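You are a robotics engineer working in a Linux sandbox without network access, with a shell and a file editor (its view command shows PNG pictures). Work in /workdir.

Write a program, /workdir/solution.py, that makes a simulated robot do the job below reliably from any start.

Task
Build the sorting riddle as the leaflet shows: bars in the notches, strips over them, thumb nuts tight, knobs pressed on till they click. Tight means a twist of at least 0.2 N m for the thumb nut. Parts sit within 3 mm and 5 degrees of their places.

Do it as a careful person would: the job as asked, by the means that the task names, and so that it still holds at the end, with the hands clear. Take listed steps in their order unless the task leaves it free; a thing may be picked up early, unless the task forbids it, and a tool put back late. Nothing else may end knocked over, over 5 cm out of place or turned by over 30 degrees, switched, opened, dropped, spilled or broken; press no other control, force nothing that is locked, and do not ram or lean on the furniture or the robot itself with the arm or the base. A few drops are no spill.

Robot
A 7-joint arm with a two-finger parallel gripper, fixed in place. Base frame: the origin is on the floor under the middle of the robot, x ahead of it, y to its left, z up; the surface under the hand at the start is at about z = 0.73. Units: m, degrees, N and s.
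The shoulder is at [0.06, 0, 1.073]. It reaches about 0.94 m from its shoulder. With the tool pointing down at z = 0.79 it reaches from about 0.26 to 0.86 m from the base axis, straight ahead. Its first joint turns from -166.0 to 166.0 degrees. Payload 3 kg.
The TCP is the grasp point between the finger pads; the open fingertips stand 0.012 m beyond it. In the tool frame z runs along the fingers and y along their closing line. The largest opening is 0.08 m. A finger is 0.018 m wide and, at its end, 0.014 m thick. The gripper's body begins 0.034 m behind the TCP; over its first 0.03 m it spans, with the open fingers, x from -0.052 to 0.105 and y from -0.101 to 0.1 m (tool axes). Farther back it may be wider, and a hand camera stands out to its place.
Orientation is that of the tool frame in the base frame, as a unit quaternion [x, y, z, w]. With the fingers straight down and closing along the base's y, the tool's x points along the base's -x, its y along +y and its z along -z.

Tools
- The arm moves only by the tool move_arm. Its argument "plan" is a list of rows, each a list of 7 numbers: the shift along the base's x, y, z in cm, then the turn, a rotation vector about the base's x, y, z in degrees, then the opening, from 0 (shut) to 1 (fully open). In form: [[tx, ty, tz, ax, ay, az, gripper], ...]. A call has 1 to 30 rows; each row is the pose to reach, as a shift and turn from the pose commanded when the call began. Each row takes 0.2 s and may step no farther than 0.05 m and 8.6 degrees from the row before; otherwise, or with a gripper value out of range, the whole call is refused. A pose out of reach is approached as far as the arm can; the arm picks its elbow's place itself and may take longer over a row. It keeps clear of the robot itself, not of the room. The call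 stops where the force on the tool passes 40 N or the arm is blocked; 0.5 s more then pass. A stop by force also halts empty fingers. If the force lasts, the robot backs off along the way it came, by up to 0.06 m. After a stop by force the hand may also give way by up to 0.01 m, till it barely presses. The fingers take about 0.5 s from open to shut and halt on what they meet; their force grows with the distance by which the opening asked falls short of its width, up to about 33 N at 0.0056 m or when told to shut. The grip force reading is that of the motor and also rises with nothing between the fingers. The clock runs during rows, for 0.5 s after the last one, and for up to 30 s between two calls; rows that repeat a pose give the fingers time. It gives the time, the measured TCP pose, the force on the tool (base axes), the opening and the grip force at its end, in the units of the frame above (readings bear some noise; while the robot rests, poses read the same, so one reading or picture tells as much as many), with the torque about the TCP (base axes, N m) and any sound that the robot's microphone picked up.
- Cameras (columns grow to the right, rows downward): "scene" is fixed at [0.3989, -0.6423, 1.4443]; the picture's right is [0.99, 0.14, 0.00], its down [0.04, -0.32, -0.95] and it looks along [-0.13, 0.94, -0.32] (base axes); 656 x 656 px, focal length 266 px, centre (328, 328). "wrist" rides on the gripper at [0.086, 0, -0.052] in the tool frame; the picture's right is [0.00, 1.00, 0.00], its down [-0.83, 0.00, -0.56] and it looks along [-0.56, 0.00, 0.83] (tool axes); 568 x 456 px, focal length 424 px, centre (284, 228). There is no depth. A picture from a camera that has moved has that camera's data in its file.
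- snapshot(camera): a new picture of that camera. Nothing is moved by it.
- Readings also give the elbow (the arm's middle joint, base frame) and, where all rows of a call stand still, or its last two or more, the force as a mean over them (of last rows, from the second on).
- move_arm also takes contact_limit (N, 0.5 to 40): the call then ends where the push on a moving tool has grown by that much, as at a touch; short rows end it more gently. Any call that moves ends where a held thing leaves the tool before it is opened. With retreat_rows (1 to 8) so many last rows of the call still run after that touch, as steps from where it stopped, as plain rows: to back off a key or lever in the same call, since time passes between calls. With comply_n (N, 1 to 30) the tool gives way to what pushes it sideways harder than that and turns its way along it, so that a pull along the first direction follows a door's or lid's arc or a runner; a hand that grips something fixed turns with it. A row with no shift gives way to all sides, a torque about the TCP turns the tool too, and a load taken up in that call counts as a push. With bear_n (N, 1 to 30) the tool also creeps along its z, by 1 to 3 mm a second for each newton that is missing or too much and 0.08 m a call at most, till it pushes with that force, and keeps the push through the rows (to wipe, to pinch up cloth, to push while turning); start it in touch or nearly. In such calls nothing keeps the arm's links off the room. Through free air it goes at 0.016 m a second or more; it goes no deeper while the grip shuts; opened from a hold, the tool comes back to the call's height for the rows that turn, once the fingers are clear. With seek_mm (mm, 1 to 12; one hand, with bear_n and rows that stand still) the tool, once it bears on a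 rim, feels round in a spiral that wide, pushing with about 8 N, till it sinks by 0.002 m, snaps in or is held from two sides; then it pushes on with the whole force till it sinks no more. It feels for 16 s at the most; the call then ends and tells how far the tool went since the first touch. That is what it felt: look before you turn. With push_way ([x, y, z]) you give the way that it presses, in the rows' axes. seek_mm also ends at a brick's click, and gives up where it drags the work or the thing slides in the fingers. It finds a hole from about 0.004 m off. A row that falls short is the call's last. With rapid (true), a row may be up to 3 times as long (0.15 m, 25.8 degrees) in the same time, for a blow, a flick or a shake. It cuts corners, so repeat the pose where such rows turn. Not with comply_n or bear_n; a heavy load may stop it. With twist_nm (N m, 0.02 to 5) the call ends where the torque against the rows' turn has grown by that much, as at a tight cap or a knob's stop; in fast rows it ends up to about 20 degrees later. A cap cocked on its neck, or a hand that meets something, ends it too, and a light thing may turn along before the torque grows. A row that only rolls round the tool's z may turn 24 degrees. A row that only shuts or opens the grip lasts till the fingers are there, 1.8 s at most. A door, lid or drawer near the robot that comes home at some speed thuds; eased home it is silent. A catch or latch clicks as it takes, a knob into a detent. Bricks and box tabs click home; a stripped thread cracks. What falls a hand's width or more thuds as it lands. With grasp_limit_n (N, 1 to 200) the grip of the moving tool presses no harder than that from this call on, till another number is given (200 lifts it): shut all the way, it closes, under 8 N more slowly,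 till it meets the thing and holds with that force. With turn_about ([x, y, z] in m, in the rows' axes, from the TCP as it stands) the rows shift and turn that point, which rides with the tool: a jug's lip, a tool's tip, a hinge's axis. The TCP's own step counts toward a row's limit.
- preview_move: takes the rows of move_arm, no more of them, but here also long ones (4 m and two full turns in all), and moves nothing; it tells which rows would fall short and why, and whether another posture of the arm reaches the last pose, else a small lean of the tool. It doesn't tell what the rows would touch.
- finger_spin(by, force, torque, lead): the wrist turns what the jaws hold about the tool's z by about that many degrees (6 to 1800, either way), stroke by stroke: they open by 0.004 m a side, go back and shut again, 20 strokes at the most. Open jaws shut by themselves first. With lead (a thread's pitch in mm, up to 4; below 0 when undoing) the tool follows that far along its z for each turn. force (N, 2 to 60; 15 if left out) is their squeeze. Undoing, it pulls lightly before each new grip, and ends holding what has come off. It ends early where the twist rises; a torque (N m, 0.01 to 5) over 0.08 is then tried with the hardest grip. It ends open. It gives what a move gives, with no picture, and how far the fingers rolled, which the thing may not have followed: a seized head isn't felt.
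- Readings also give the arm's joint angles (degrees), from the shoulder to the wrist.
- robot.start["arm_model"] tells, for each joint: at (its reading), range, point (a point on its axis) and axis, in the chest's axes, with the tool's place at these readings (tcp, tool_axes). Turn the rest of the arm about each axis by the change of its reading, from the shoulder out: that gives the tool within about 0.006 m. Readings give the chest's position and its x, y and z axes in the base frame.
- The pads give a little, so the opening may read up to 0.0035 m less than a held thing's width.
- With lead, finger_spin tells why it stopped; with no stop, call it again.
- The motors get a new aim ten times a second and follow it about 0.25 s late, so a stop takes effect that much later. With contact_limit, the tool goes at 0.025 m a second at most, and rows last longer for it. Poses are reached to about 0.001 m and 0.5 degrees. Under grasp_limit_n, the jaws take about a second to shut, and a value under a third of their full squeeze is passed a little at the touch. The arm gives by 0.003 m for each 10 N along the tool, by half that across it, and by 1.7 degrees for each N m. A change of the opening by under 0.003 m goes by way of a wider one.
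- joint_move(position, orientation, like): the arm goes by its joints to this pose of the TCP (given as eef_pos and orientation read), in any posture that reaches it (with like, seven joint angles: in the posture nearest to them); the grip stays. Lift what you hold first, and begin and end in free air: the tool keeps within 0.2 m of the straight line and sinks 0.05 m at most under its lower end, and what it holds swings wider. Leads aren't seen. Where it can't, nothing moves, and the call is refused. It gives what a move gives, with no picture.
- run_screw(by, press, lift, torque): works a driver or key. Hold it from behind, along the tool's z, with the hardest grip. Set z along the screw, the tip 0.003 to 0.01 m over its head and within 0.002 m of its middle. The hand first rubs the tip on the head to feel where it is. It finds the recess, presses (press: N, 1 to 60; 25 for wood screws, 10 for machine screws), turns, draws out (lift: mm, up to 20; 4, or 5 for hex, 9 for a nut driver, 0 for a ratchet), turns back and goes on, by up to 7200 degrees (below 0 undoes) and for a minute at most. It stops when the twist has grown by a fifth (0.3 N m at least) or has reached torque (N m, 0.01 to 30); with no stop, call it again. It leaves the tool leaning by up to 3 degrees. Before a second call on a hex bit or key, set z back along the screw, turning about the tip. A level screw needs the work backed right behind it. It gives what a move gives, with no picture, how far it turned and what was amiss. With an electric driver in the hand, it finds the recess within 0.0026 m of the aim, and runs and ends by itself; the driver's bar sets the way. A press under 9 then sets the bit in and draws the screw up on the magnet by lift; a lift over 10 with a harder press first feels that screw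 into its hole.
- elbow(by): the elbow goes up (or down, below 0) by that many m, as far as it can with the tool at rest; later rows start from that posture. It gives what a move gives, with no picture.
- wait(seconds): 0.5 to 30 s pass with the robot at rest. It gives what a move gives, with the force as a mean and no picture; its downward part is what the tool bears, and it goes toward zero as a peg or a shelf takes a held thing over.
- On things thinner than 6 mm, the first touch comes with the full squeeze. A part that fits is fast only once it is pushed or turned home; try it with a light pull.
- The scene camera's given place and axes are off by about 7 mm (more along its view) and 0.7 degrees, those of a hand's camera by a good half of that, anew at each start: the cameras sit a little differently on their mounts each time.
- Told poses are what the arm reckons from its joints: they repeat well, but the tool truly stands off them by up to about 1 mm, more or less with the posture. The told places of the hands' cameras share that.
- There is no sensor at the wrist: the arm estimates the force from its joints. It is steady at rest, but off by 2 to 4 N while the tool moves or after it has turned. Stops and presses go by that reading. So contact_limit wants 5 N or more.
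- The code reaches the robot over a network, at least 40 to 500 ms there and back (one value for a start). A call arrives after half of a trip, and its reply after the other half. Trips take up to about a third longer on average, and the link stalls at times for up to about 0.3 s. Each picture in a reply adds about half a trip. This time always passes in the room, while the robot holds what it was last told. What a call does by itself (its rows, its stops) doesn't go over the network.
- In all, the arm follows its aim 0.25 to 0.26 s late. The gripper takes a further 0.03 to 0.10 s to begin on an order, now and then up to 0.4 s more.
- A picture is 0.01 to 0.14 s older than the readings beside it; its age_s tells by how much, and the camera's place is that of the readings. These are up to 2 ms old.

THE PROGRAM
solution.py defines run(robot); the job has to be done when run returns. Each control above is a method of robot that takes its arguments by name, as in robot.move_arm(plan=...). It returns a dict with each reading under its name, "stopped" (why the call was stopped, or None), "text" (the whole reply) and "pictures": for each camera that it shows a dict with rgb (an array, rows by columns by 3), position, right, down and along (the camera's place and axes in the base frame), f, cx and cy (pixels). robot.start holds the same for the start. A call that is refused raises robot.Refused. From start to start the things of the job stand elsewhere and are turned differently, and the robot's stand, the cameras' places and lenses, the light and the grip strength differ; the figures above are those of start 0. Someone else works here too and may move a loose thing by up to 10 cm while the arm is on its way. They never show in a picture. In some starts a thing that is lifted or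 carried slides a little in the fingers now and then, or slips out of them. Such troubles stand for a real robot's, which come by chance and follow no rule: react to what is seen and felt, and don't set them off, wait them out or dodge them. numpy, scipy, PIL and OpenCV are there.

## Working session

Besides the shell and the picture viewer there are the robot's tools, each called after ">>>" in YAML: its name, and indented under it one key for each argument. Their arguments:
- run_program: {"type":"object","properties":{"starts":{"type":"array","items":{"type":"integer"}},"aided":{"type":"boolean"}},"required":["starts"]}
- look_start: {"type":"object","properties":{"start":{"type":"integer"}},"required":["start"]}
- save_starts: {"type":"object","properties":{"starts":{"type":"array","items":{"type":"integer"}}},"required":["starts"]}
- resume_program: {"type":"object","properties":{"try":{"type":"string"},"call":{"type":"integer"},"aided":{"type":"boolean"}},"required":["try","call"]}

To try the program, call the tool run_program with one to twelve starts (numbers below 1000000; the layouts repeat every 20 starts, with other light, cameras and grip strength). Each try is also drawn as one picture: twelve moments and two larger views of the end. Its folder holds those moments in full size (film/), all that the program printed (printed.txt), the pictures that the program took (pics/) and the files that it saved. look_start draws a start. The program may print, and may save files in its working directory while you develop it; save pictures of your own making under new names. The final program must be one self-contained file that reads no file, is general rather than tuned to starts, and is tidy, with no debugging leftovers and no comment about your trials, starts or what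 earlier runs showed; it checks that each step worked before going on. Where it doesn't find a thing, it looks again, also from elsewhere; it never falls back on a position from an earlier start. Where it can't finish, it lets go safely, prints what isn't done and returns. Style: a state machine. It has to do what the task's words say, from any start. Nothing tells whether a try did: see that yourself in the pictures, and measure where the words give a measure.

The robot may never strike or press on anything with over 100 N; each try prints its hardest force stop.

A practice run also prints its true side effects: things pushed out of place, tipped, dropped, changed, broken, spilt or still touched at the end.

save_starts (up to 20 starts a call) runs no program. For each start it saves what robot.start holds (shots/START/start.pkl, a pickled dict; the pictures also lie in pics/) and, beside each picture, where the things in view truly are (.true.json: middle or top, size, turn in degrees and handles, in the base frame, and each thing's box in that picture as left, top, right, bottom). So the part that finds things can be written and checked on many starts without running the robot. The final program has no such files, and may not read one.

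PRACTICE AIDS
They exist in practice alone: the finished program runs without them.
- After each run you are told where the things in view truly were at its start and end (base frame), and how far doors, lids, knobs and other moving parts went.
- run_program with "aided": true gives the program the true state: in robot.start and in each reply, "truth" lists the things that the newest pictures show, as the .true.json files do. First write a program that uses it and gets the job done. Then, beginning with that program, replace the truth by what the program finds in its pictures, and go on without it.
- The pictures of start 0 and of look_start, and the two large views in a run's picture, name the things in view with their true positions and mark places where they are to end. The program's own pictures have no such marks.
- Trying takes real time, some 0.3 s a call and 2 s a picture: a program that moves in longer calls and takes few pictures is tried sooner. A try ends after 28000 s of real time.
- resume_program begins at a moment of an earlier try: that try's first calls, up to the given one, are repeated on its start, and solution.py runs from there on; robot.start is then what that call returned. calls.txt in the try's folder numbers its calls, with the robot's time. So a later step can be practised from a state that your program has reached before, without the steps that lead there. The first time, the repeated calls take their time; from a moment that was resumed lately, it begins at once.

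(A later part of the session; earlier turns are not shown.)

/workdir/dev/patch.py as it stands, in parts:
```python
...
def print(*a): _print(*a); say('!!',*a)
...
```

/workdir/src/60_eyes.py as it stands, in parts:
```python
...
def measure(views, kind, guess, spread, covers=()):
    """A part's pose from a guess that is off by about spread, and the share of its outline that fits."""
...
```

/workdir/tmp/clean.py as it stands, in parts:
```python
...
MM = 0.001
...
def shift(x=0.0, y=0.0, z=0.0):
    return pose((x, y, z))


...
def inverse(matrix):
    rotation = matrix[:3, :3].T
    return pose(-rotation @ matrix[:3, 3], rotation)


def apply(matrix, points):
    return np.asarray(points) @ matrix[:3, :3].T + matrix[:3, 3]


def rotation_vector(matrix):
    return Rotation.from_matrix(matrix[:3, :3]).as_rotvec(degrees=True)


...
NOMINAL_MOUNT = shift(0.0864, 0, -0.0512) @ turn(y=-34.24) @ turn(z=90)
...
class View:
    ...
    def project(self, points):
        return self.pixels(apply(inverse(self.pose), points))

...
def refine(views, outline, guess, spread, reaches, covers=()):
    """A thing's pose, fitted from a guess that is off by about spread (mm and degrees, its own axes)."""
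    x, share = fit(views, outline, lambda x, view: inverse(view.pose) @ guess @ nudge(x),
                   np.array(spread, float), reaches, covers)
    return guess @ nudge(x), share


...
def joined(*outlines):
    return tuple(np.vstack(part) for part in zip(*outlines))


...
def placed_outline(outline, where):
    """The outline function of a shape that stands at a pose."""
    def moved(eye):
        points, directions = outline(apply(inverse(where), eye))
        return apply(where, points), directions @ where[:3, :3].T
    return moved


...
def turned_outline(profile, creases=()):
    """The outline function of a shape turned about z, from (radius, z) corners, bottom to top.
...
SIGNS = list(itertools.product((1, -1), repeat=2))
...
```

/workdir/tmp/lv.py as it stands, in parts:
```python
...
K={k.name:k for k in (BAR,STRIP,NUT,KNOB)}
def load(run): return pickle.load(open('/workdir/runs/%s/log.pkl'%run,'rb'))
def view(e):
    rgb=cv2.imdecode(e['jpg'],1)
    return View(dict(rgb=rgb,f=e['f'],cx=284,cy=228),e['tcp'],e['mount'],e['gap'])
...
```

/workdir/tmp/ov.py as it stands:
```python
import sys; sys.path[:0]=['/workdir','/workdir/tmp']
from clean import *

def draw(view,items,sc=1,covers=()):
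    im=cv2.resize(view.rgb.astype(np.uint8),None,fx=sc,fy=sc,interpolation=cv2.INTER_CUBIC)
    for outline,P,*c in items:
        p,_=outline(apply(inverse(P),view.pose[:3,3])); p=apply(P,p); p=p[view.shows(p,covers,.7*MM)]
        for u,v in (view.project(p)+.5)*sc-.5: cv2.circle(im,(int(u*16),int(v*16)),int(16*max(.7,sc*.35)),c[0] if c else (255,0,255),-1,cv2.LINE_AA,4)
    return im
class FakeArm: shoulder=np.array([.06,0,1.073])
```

>>> run_program:
  starts: [1,3,16]

```text
start 1: the program ran to its end; ended at 338 s after 228 calls; force stops 0; side effects: none; picture: runs/020_start1/film.png
truly, at the start (base frame, m): aluminium bar middle [0.501, 0.175, 0.753], turned 0.0 degrees; aluminium bar middle [0.534, 0.178, 0.753], turned 0.0 degrees; aluminium bar middle [0.568, 0.182, 0.753], turned 0.0 degrees; aluminium bar middle [0.602, 0.185, 0.753], turned 0.0 degrees; aluminium bar middle [0.636, 0.189, 0.753], turned 0.0 degrees; aluminium bar middle [0.67, 0.192, 0.753], turned 0.0 degrees; aluminium bar middle [0.704, 0.196, 0.753], turned 0.0 degrees; clamp strip middle [0.405, -0.078, 0.735], turned 69.0 degrees; clamp strip middle [0.489, -0.528, 0.735], turned 38.0 degrees; thumb nut middle [0.768, -0.271, 0.737], turned 20.0 degrees; thumb nut middle [0.789, -0.331, 0.737], turned 106.0 degrees; thumb nut middle [0.479, -0.246, 0.737], turned 22.0 degrees; thumb nut middle [0.453, -0.412, 0.737], turned 3.0 degrees; red knob middle [0.742, -0.431, 0.747], turned -162.0 degrees; red knob middle [0.567, -0.289, 0.747], turned -118.0 degrees; riddle frame middle [0.618, -0.12, 0.757], turned -90.0 degrees
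truly, at the end (base frame, m): aluminium bar middle [0.677, -0.121, 0.76], turned 180.0 degrees; aluminium bar middle [0.658, -0.12, 0.761], turned 180.0 degrees; aluminium bar middle [0.618, -0.121, 0.761], turned 180.0 degrees; aluminium bar middle [0.598, -0.121, 0.761], turned 180.0 degrees; aluminium bar middle [0.638, -0.12, 0.761], turned 0.0 degrees; aluminium bar middle [0.578, -0.12, 0.761], turned 0.0 degrees; aluminium bar middle [0.558, -0.121, 0.761], turned 180.0 degrees; clamp strip middle [0.618, -0.02, 0.771], turned 180.0 degrees; clamp strip middle [0.618, -0.219, 0.771], turned 0.0 degrees; thumb nut middle [0.768, -0.271, 0.737], turned 20.0 degrees; thumb nut middle [0.789, -0.331, 0.737], turned 106.0 degrees; thumb nut middle [0.479, -0.246, 0.737], turned 22.0 degrees; thumb nut middle [0.458, -0.093, 0.737], turned 36.0 degrees; red knob middle [0.742, -0.431, 0.747], turned -162.0 degrees; red knob middle [0.567, -0.289, 0.747], turned -118.0 degrees; riddle frame middle [0.618, -0.12, 0.757], turned -90.0 degrees
thumb nut 1: the hole did not find its pin
Gave up: the hole did not find its pin. Not done: thumb nut 1, thumb nut 2, thumb nut 3, thumb nut 4, knob 1, knob 2.
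real 244 s

start 3: the program ran to its end; ended at 401 s after 239 calls; force stops 0; side effects: none; picture: runs/020_start3/film.png
truly, at the start (base frame, m): aluminium bar middle [0.208, 0.482, 0.753], turned 0.0 degrees; aluminium bar middle [0.216, 0.515, 0.753], turned 0.0 degrees; aluminium bar middle [0.225, 0.548, 0.753], turned 0.0 degrees; aluminium bar middle [0.234, 0.58, 0.753], turned 0.0 degrees; aluminium bar middle [0.242, 0.613, 0.753], turned 0.0 degrees; aluminium bar middle [0.251, 0.646, 0.753], turned 0.0 degrees; aluminium bar middle [0.26, 0.679, 0.753], turned 0.0 degrees; clamp strip middle [0.588, 0.324, 0.735], turned 43.0 degrees; clamp strip middle [0.712, 0.202, 0.735], turned -49.0 degrees; thumb nut middle [0.707, 0.297, 0.737], turned 61.0 degrees; thumb nut middle [0.732, 0.432, 0.737], turned -147.0 degrees; thumb nut middle [0.68, 0.445, 0.737], turned 151.0 degrees; thumb nut middle [0.498, 0.099, 0.737], turned -147.0 degrees; red knob middle [0.646, 0.509, 0.747], turned 75.0 degrees; red knob middle [0.46, 0.184, 0.747], turned 66.0 degrees; bar rest middle [0.234, 0.58, 0.741], turned -15.0 degrees
truly, at the end (base frame, m): aluminium bar middle [0.528, 0.5, 0.761], turned -135.0 degrees; aluminium bar middle [0.513, 0.487, 0.761], turned -135.0 degrees; aluminium bar middle [0.5, 0.472, 0.76], turned -135.0 degrees; aluminium bar middle [0.458, 0.43, 0.76], turned 151.0 degrees; aluminium bar middle [0.443, 0.416, 0.761], turned -135.0 degrees; aluminium bar middle [0.486, 0.459, 0.761], turned 45.0 degrees; aluminium bar middle [0.472, 0.444, 0.76], turned -135.0 degrees; clamp strip middle [0.557, 0.388, 0.771], turned 45.0 degrees; clamp strip middle [0.415, 0.529, 0.771], turned 45.0 degrees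; thumb nut middle [0.707, 0.297, 0.737], turned 61.0 degrees; thumb nut middle [0.732, 0.432, 0.737], turned -147.0 degrees; thumb nut middle [0.68, 0.445, 0.737], turned 151.0 degrees; thumb nut middle [0.305, 0.394, 0.737], turned -90.0 degrees; red knob middle [0.646, 0.509, 0.747], turned 75.0 degrees; red knob middle [0.46, 0.184, 0.747], turned 66.0 degrees; riddle frame middle [0.486, 0.458, 0.757], turned -45.0 degrees
thumb nut 1: the hole did not find its pin
Gave up: the hole did not find its pin. Not done: thumb nut 1, thumb nut 2, thumb nut 3, thumb nut 4, knob 1, knob 2.
real 261 s

start 16: the program ran to its end; ended at 221 s after 151 calls; force stops 0; side effects: none; picture: runs/020_start16/film.png
truly, at the start (base frame, m): aluminium bar middle [0.087, 0.586, 0.753], turned 0.0 degrees; aluminium bar middle [0.095, 0.619, 0.753], turned 0.0 degrees; aluminium bar middle [0.102, 0.652, 0.753], turned 0.0 degrees; aluminium bar middle [0.109, 0.685, 0.753], turned 0.0 degrees; aluminium bar middle [0.116, 0.718, 0.753], turned 0.0 degrees; aluminium bar middle [0.124, 0.752, 0.753], turned 0.0 degrees; aluminium bar middle [0.131, 0.785, 0.753], turned 0.0 degrees; clamp strip middle [0.247, 0.407, 0.735], turned 164.0 degrees; clamp strip middle [0.402, 0.336, 0.735], turned -148.0 degrees; thumb nut middle [0.626, 0.427, 0.737], turned -143.0 degrees; thumb nut middle [0.728, 0.247, 0.737], turned -90.0 degrees; thumb nut middle [0.565, 0.291, 0.737], turned -47.0 degrees; thumb nut middle [0.744, 0.463, 0.737], turned -91.0 degrees; red knob middle [0.613, 0.269, 0.747], turned -4.0 degrees; red knob middle [0.488, 0.326, 0.747], turned 21.0 degrees; bar rest middle [0.109, 0.685, 0.741], turned -12.0 degrees
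truly, at the end (base frame, m): aluminium bar middle [0.395, 0.58, 0.76], turned -135.0 degrees; aluminium bar middle [0.38, 0.565, 0.76], turned -135.0 degrees; aluminium bar middle [0.423, 0.608, 0.761], turned -135.0 degrees; aluminium bar middle [0.408, 0.593, 0.761], turned -135.0 degrees; aluminium bar middle [0.367, 0.551, 0.76], turned -140.0 degrees; aluminium bar middle [0.352, 0.537, 0.76], turned -131.0 degrees; aluminium bar middle [0.131, 0.785, 0.753], turned -100.0 degrees; clamp strip middle [0.247, 0.407, 0.735], turned 164.0 degrees; clamp strip middle [0.402, 0.336, 0.735], turned -148.0 degrees; thumb nut middle [0.626, 0.427, 0.737], turned -143.0 degrees; thumb nut middle [0.728, 0.247, 0.737], turned -90.0 degrees; thumb nut middle [0.565, 0.291, 0.737], turned -47.0 degrees; thumb nut middle [0.744, 0.463, 0.737], turned -91.0 degrees; red knob middle [0.613, 0.269, 0.747], turned -4.0 degrees; red knob middle [0.488, 0.326, 0.747], turned 21.0 degrees; riddle frame middle [0.381, 0.565, 0.757], turned -45.0 degrees
bar 6: it does not sit in its place
Gave up: it does not sit in its place. Not done: bar 6, bar 7, clamp strip 1, clamp strip 2, thumb nut 1, thumb nut 2, thumb nut 3, thumb nut 4, knob 1, knob 2.
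real 144 s
```

```bash
cd /workdir && tail -n 62 runs/020_start1/trace.txt | cut -c1-170; echo; tail -n 22 runs/020_start3/trace.txt| cut -c1-170; echo; tail -n 26 runs/020_start16/trace.txt| cut -c1-170
```

```text
  230 check_seat bar 7 t149
  231    fit bar v31 n1 [0.5 0.2 0.9] [-0.  -0.1 -0.1] 0.92
  231 inspect bar 7 t149
  239    frame [-0.3  0.9 -0.2] 0.02
  239    fit bar v33 n2 [0.4 0.1 0.1] [-0.   0.1  0.2] 0.94
  239    fit bar v33 n2 [-0.7 -0.3  0. ] [-0.   0.1 -0.1] 1.00
  239    fit bar v33 n2 [1.7 0.2 0.5] [-0.   0.3 -0. ] 0.94
  239    fit bar v33 n2 [-1.  -0.2  0.3] [ 0.   0.1 -0. ] 0.98
  239    fit bar v33 n2 [-0.6 -0.   0.2] [0. 0. 0.] 1.00
  239    fit bar v33 n2 [-0.7  0.1  0. ] [ 0.  -0.1  0.1] 0.99
  239    fit bar v33 n2 [ 0.1 -0.1  0.2] [-0.  0.  0.] 0.96
  239 pick clamp strip 1 t154
  245    fit clamp strip v34 n1 [ 0.5 -0.  -0.3] [ 0.  -0.1  0.1] 1.00
  249    held [-29.1   0.    8.7] [ 0.2 -0.2  0.1] gap 0.0232 26.0 polar [-17.3   0.4   0.7  -0.1  -0.1  86.7] stretch 0.290 [-19.4, 21.9, -1.7, 159.9, -16.5, -1.9, -74.0
  249 carry clamp strip 1 t158
  254 line_up clamp strip 1 t161
  255    fit clamp strip v35 n1 [-0.1 -0.   0.3] [-0.   0.  -0.2] 0.98
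  255    frame [ 0.2 -0.5 -0.2] 0.18
  258 lay_strip clamp strip 1 t164
  262    stop stopped in row 12: the force on the tool changed by as much as was ask [] [647.7 -19.6 778.2] F [-0.1 -1.5  1.1] gap 0.0232
  262    lowered to 0.3 F [-0.1 -1.5  1.1]
  264 check_seat clamp strip 1 t168
  265    fit clamp strip v36 n1 [-0.5 -0.1  0.3] [-0.  -0.2 -0. ] 1.00
  265 pick clamp strip 2 t169
  271    fit clamp strip v37 n1 [ 0.7 -0.9 -0.5] [ 0.  -0.2  0.1] 1.00
  274    held [-30.    0.    8.8] [-0.1 -0.   0.2] gap 0.0232 25.8 polar [-53.4   0.7   0.7   0.1   0.1  91.2] stretch 0.605 [-53.7, 50.8, 0.3, 92.5, -0.1, 36.8, -91.3]
  274 carry clamp strip 2 t173
  279 line_up clamp strip 2 t176
  280    fit clamp strip v38 n1 [-0.3  0.1 -0.1] [ 0.   0.  -0.1] 1.00
  280    frame [ 0.3  0.2 -0.2] -0.01
  283 lay_strip clamp strip 2 t179
  287    stop stopped in row 12: the force on the tool changed by as much as was ask [] [ 589.6 -219.8  778.8] F [-0.6 -1.   1.2] gap 0.0232
  287    lowered to 0.6 F [-0.6 -1.   1.2]
  289 check_seat clamp strip 2 t184
  290    fit clamp strip v39 n1 [-0.6 -0.1  0.3] [ 0.  -0.1 -0.1] 1.00
  290 inspect clamp strip 2 t184
  299    frame [-0.6 -0.2 -0.1] -0.1
  299    fit bar v41 n2 [ 0.1  0.  -0.4] [0.  0.2 0.1] 1.00
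  299    fit bar v41 n2 [ 0.   0.2 -0.1] [-0.   0.1 -0.1] 1.00
  299    fit bar v41 n2 [-0.5 -0.3 -0.2] [ 0.   0.2 -0. ] 1.00
  299    fit bar v41 n2 [ 0.  -0.4 -0.1] [ 0.   0.2 -0.1] 1.00
  299    fit bar v41 n2 [ 0.5 -0.3 -0.3] [ 0.   0.1 -0. ] 1.00
  299    fit bar v41 n2 [-0.3 -0.4 -0.5] [ 0.   0.2 -0. ] 1.00
  299    fit bar v41 n2 [-0.3 -0.5 -0.2] [ 0.   0.2 -0.1] 1.00
  299    fit clamp strip v41 n2 [-0.6 -0.2  0.7] [0.  0.1 0. ] 0.99
  299    fit clamp strip v41 n2 [-0.6 -0.2  0.7] [-0.   0.3  0. ] 0.98
  299 pick thumb nut 1 t189
  305    fit thumb nut v42 n1 [-0.3 -1.7  0.8] [ 0.1 -0.   0. ] 0.90
  308    held [-0.2  0.   7.5] [-0.1 -0.1 -0.2] gap 0.0274 26.5 polar [-46.5   0.6   0.7  -0.1   0.  121.7] stretch 0.497 [-42.6, 37.4, -3.4, 119.9, 5.0, 23.0, -125.2]
  308 carry thumb nut 1 t193
  313 line_up thumb nut 1 t196
  314    fit thumb nut v43 n1 [-0.4  0.1  0.1] [0.1 0.  0. ] 0.84
  314    frame [ 0.7  0.1 -0.1] 0.02
  317 start_nut thumb nut 1 t199
  318    stop stopped in row 3: the force on the tool changed by as much as was aske [] [533.3 -19.6 800.1] F [-1.   0.4  0.9] gap 0.0274
  318    lowered to 11.0 F [-1.   0.4  0.9]
  326    stop stopped in row 3: it sank and bears again, or is held from two sides;  [] [533.7 -20.4 797.3] F [-1.3  0.5  5.3] gap 0.0274
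  326 !! thumb nut 1: the hole did not find its pin
  326 park thumb nut 1 t221
  332    fit thumb nut v44 n1 [-1.1  0.1  0.2] [ 0.  -0.1 -0. ] 0.84
  334    stop stopped in row 5: the force on the tool changed by as much as was aske [] [457.9 -94.2 745.7] F [ 0.  -0.1 -0.7] gap 0.0274
  338 !! Gave up: the hole did not find its pin. Not done: thumb nut 1, thumb nut 2, thumb nut 3, thumb nut 4, knob 1, knob 2.

  357    fit bar v43 n2 [ 0.  -0.1  0.8] [0.  0.1 0.1] 1.00
  357    fit bar v43 n2 [-0.   0.4  1.2] [-0.  -0.2  0.1] 1.00
  357    fit bar v43 n2 [ 0.  -0.2  1. ] [-0.   0.  -0.1] 0.98
  357    fit bar v43 n2 [ 0.  -0.1  0.8] [-0.   0.  -0.1] 1.00
  357    fit clamp strip v43 n2 [ 0.1 -0.2  0.2] [-0.   0.2  0.1] 1.00
  357    fit clamp strip v43 n2 [-0.8 -1.5 -1.1] [ 0.  -0.   0.1] 0.99
  357 pick thumb nut 1 t214
  364    fit thumb nut v44 n1 [1.7 0.3 0.7] [0. 0. 0.] 0.87
  369    held [0.5 0.  6.9] [ 0.3 -0.4  0.3] gap 0.0268 27.3 polar [ 12.7   0.5   0.7  -0.2  -0.4 122. ] stretch 0.381 [18.5, 27.2, -3.8, 143.5, 10.3, 9.2, -129.6]
  369 carry thumb nut 1 t219
  374 line_up thumb nut 1 t222
  375    fit thumb nut v45 n1 [-0.1 -0.6 -0. ] [0.  0.1 0. ] 0.92
  375    frame [ 1.2  0.2 -0.2] -0.05
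  380 start_nut thumb nut 1 t227
  381    stop stopped in row 3: the force on the tool changed by as much as was aske [] [355.4 468.6 799.9] F [ 0.4 -0.1  1.2] gap 0.0268
  381    lowered to 11.4 F [ 0.4 -0.1  1.2]
  388    stop stopped in row 3: it sank and bears again, or is held from two sides;  [] [356.  469.7 796.3] F [ 0.1 -0.1  6.6] gap 0.0256
  388 !! thumb nut 1: the hole did not find its pin
  388 park thumb nut 1 t250
  392    fit thumb nut v46 n1 [-0.3  0.   0.3] [-0.  -0.3 -0. ] 1.00
  396    stop stopped in row 6: the force on the tool changed by as much as was aske [] [305.8 393.5 744.4] F [ 0.2 -1.4  0.7] gap 0.0256
  400 !! Gave up: the hole did not find its pin. Not done: thumb nut 1, thumb nut 2, thumb nut 3, thumb nut 4, knob 1, knob 2.

  179    fit bar v24 n1 [-0.1  0.1  0. ] [-0.   0.1 -0. ] 0.93
  179    frame [ 0.  -0.5  0.1] 0.05
  183 lay_bar bar 5 t122
  184    stop stopped in row 6: the force on the tool changed by as much as was aske [] [393.7 524.7 778.1] F [ 0.3 -0.4  0.3] gap 0.0088
  184    lowered to 10.2 F [ 0.3 -0.4  0.3]
  187 check_seat bar 5 t124
  188    fit bar v25 n1 [ 0.4 -0.3  1.1] [ 0.  -0.2  0.1] 0.93
  188 pick bar 6 t125
  193    fit bar v26 n1 [ 0.4  1.8 -0.1] [ 0. -0.  1.] 0.86
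  196    held [-35.7   0.    8.2] [ 0.2 -0.2  0.3] gap 0.0088 37.8 polar [82.4  0.8  0.8  0.1 -0.2 84.9] stretch 0.670 [72.2, 62.3, 14.8, 69.2, -16.7, 50.4, -77.4]
  196 carry bar 6 t129
  200 line_up bar 6 t132
  201    fit bar v27 n1 [0.2 0.  0.2] [ 0.   0.3 -0.3] 0.92
  201    frame [ 0.1 -0.2 -0. ] 0.08
  204 lay_bar bar 6 t135
  206    stop stopped in row 7: the force on the tool changed by as much as was aske [] [378.3 512.4 777.8] F [ 0.2 -0.9  0.5] gap 0.0088
  206    lowered to 9.5 F [ 0.2 -0.9  0.5]
  208 check_seat bar 6 t138
  210    fit bar v28 n1 [-1.6  0.1  1.2] [ 0.  -0.7  0.2] 1.00
  210 inspect bar 6 t139
  218    frame [-0.2 -0.3  0.1] 0.07
  218    fit bar v30 n2 [-1.4 -0.3  0.3] [ 0.  -0.3  0.1] 0.98
  218    fit bar v30 n2 [-0.4  0.2  0.4] [ 0.  -0.3  0.1] 0.94
  218    fit bar v30 n2 [-0.8 -0.7 -1.3] [-0.  -1.7  0.3] 0.78
  218 !! bar 6: it does not sit in its place
  221 !! Gave up: it does not sit in its place. Not done: bar 6, bar 7, clamp strip 1, clamp strip 2, thumb nut 1, thumb nut 2, thumb nut 3, thumb nut 4, knob 1, knob 2.
```

```bash
cd /workdir/tmp && cat > b2.py <<'EOF'
from lv import *
np.set_printoptions(precision=2,suppress=True)
for run in sys.argv[1:]:
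    L=load(run); F0=L[11]['frame']; print(run,'calib',F0[:3,3]*1000,'end',L[-1]['frame'][:3,3]*1000,'mount',(inverse(NOMINAL_MOUNT)@L[-1]['mount'])[:3,3]*1000,rotation_vector(inverse(NOMINAL_MOUNT)@L[-1]['mount']))
    out=[]
    for i,e in enumerate(L):
        if e['state'] not in ('calibrate','line_up','inspect'): continue
        v=view(e); v.mount=L[-1]['mount']; n=L[min(i+1,len(L)-1)]
        cov=[(P,K[k].solid) for k,P,s,c in e['parts'] if s]
        if e['held'] is not None: cov.append((e['tcp']@e['held'],K[[k for k,P,s,c in e['parts'] if c][0]].solid))
        F,sh=refine([v],frame_outline,F0,(3,3,3,0,0,1),(10,5,3,2),cov)
        s='%d %s %s %.2f'%(i,e['state'][:4],(F[:3,3]-F0[:3,3])*1000,sh)
        if e['held'] is not None:
            kind=K[[k for k,P,s,c in e['parts'] if c][0]]; G=e['tcp']@e['held']
            P,sh=measure([v],kind,G,(2,1,3,0,.5,.5*kind.long)); s+=' held dz %.2f'%((inverse(G)@P)[2,3]*1000)+' %.2f'%sh
        print('  ',s)
EOF
python3 b2.py 020_start1 020_start3 020_start16
```

```text
020_start1 calib [ 617.54 -119.94  729.68] end [ 618.38 -119.76  729.09] mount [ 3.26 -0.37  1.45] [ 0.03  0.34 -0.24]
   7 cali [-0.03  0.08 -0.42] 1.00
   8 cali [ 0.19 -0.04 -0.06] 0.98
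   9 cali [-0.15 -0.1  -0.23] 1.00
   10 cali [0.   0.09 0.06] 0.97
   12 line [-0.03  0.07  0.17] 0.94 held dz 0.11 0.99
   15 line [0.86 0.22 0.02] 0.99 held dz 0.33 0.96
   18 line [ 1.18  0.1  -0.06] 0.97 held dz -0.09 0.93
   21 line [ 0.73 -0.79  0.36] 0.95 held dz -0.30 0.99
   24 line [ 1.26 -0.12  0.54] 0.83 held dz 0.12 0.96
   27 line [ 1.18  0.45 -0.24] 0.95 held dz 0.07 0.91
   30 line [ 1.33 -0.03  0.09] 0.94 held dz 0.34 0.89
   32 insp [ 0.4  -0.42 -0.21] 0.99
   33 insp [ 0.53 -0.36 -0.12] 0.97
   35 line [-0.12  0.65 -2.06] 0.96 held dz 0.74 0.98
   38 line [ 0.92 -0.01 -0.81] 1.00 held dz -0.14 1.00
   40 insp [ 0.85 -0.65 -0.6 ] 0.99
   41 insp [ 1.09 -0.45 -0.28] 0.99
   43 line [-0.07  1.05 -2.32] 0.87 held dz 0.13 0.84
020_start3 calib [487.   457.47 729.19] end [486.56 458.65 729.05] mount [-0.9   4.76 -8.84] [0.18 0.54 0.25]
   7 cali [-0.2   0.11  0.19] 0.99
   8 cali [ 0.01 -0.01  0.08] 0.98
   9 cali [-0.2   0.14 -0.37] 1.00
   10 cali [ 0.09 -0.07 -0.04] 0.96
   12 line [-0.37  0.94  0.4 ] 0.94 held dz 0.89 0.96
   15 line [-0.1   1.89  0.24] 0.97 held dz 0.85 0.93
   18 line [0.01 1.58 0.66] 0.96 held dz 0.81 0.96
   21 line [-0.14  1.53  0.08] 0.86 held dz 0.28 1.00
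   24 line [ 0.13  1.73 -0.09] 0.78 held dz 0.38 0.95
   27 line [0.17 1.84 0.28] 0.99 held dz 1.13 0.90
   30 line [0.34 1.85 0.48] 0.96 held dz 0.87 0.96
   32 insp [ 0.35  0.79 -0.12] 0.96
   33 insp [0.85 0.57 0.37] 0.97
   35 line [-1.34  1.13  0.08] 0.83 held dz 0.72 0.98
   37 insp [ 0.37  0.48 -0.05] 0.94
   38 insp [ 0.34  0.56 -0.33] 1.00
   40 line [-1.16  0.62 -1.75] 0.88 held dz 0.09 1.00
   42 insp [ 0.48  0.31 -0.12] 0.98
   43 insp [0.33 0.94 0.06] 1.00
   45 line [-2.66  0.41 -3.16] 1.00 held dz -0.08 0.92
020_start16 calib [380.76 564.1  730.16] end [380.87 565.21 730.25] mount [ 2.88 -2.26 -0.04] [ 0.15 -0.13  0.04]
   7 cali [-0.    0.1   0.03] 0.99
   8 cali [-0.14 -0.12  0.05] 0.98
   9 cali [ 0.02  0.26 -0.15] 0.99
   10 cali [ 0.02 -0.3  -0.13] 0.97
   12 line [-0.32  0.17 -0.03] 0.94 held dz -0.21 0.90
   15 line [-0.52  0.78 -0.18] 0.97 held dz 0.08 0.96
   18 line [-0.27  0.73 -0.02] 0.98 held dz 0.05 0.90
   21 line [-0.28  0.59  0.05] 0.99 held dz 0.36 0.89
   24 line [0.05 0.95 0.19] 0.94 held dz 0.02 0.93
   27 line [ 0.01  1.1  -0.04] 0.93 held dz 0.71 0.92
   29 insp [ 0.1   1.27 -0.11] 0.96
   30 insp [0.72 1.2  0.21] 0.98
```

```bash
cd /workdir && python3 tmp/lv.py tmp/o.png 020_start1:35,43 020_start3:40,45 cols=2 sc=1.7 ov=2
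```

```text
(no output)
```

View /workdir/tmp/o.png

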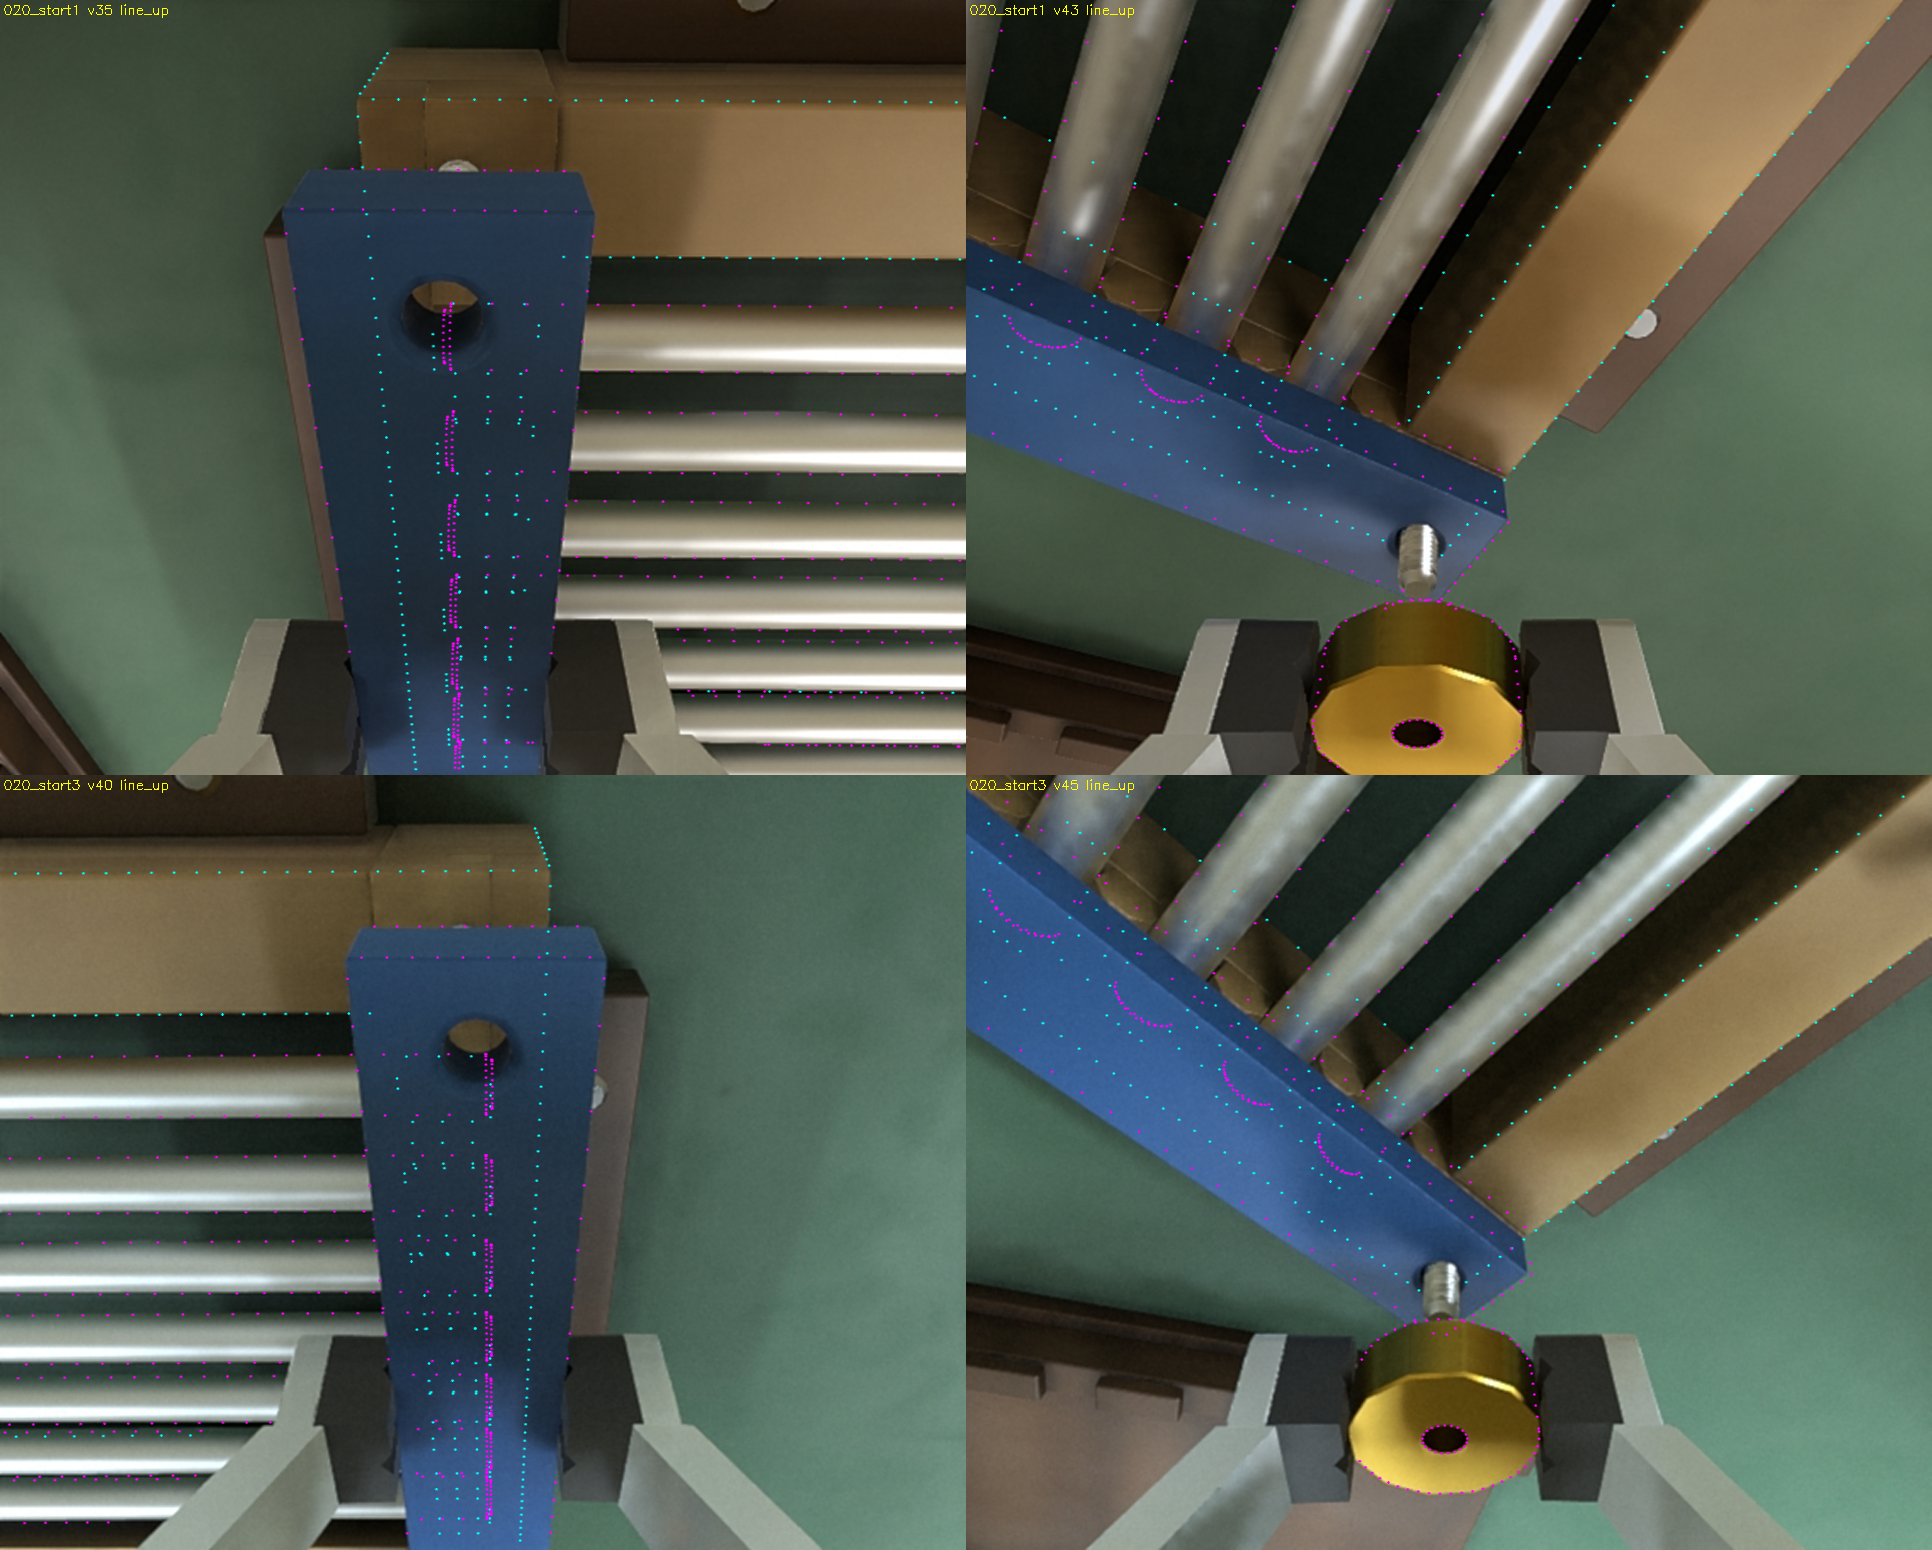

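```bash
cd /workdir/tmp && cat > b3.py <<'EOF'
from lv import *
ims=[]
stud=turned_outline([(3,35),(3,54),(2,55)],creases=[(2,55)])
peg=turned_outline([(3,35),(3,48),(2,49)],creases=[(2,49)])
def pins(eye): return joined(*[placed_outline(stud,shift(s*.1,t*.085))(eye) for s,t in SIGNS],*[placed_outline(peg,shift(0,s*.085))(eye) for s in (1,-1)])
def crop(run,i,pt,sc=6,w=75):
    L=load(run); e=L[i]; v=view(e); F=L[i+1]['frame']
    im=draw(v,[(pins,F),(frame_outline,F,(0,255,255))],sc)
    c=[v.project(apply(F,np.multiply(pt,(s,t,1))*MM)) for s,t in SIGNS]; c=min(c,key=lambda p:np.abs(p-[284,228]).max()); u,x=(c*sc).astype(int)
    h=w*sc//2; im=np.pad(im,((h,h),(h,h),(0,0))); ims.append(im[x:x+2*h,u:u+2*h])
crop('020_start1',43,(100,85,51)); crop('020_start1',12,(100,85,45)); crop('020_start1',35,(85,95,33)); crop('020_start1',35,(65,75,35))
crop('020_start3',45,(100,85,51)); crop('020_start1',41,(0,85,42),12,37.5); crop('020_start1',12,(108,90,35)); crop('020_start1',12,(88,75,35))
EOF
sed -i 's|h=w\*sc//2|h=int(w*sc/2)|' b3.py; echo "cv2.imwrite('/workdir/tmp/o.png',np.vstack([np.hstack(ims[i:i+4]) for i in range(0,len(ims),4)])[...,::-1])" >> b3.py; python3 b3.py; cd ..; grep -h lowered runs/020*/trace.txt | awk '{printf "%s ",$4}'
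```

```text
9.8 9.2 9.6 9.8 9.3 8.7 9.7 0.3 0.6 11.0 10.5 9.7 9.7 9.8 10.2 9.5 11.6 11.5 10.8 10.6 11.0 10.3 11.0 -0.1 0.3 11.4 
```

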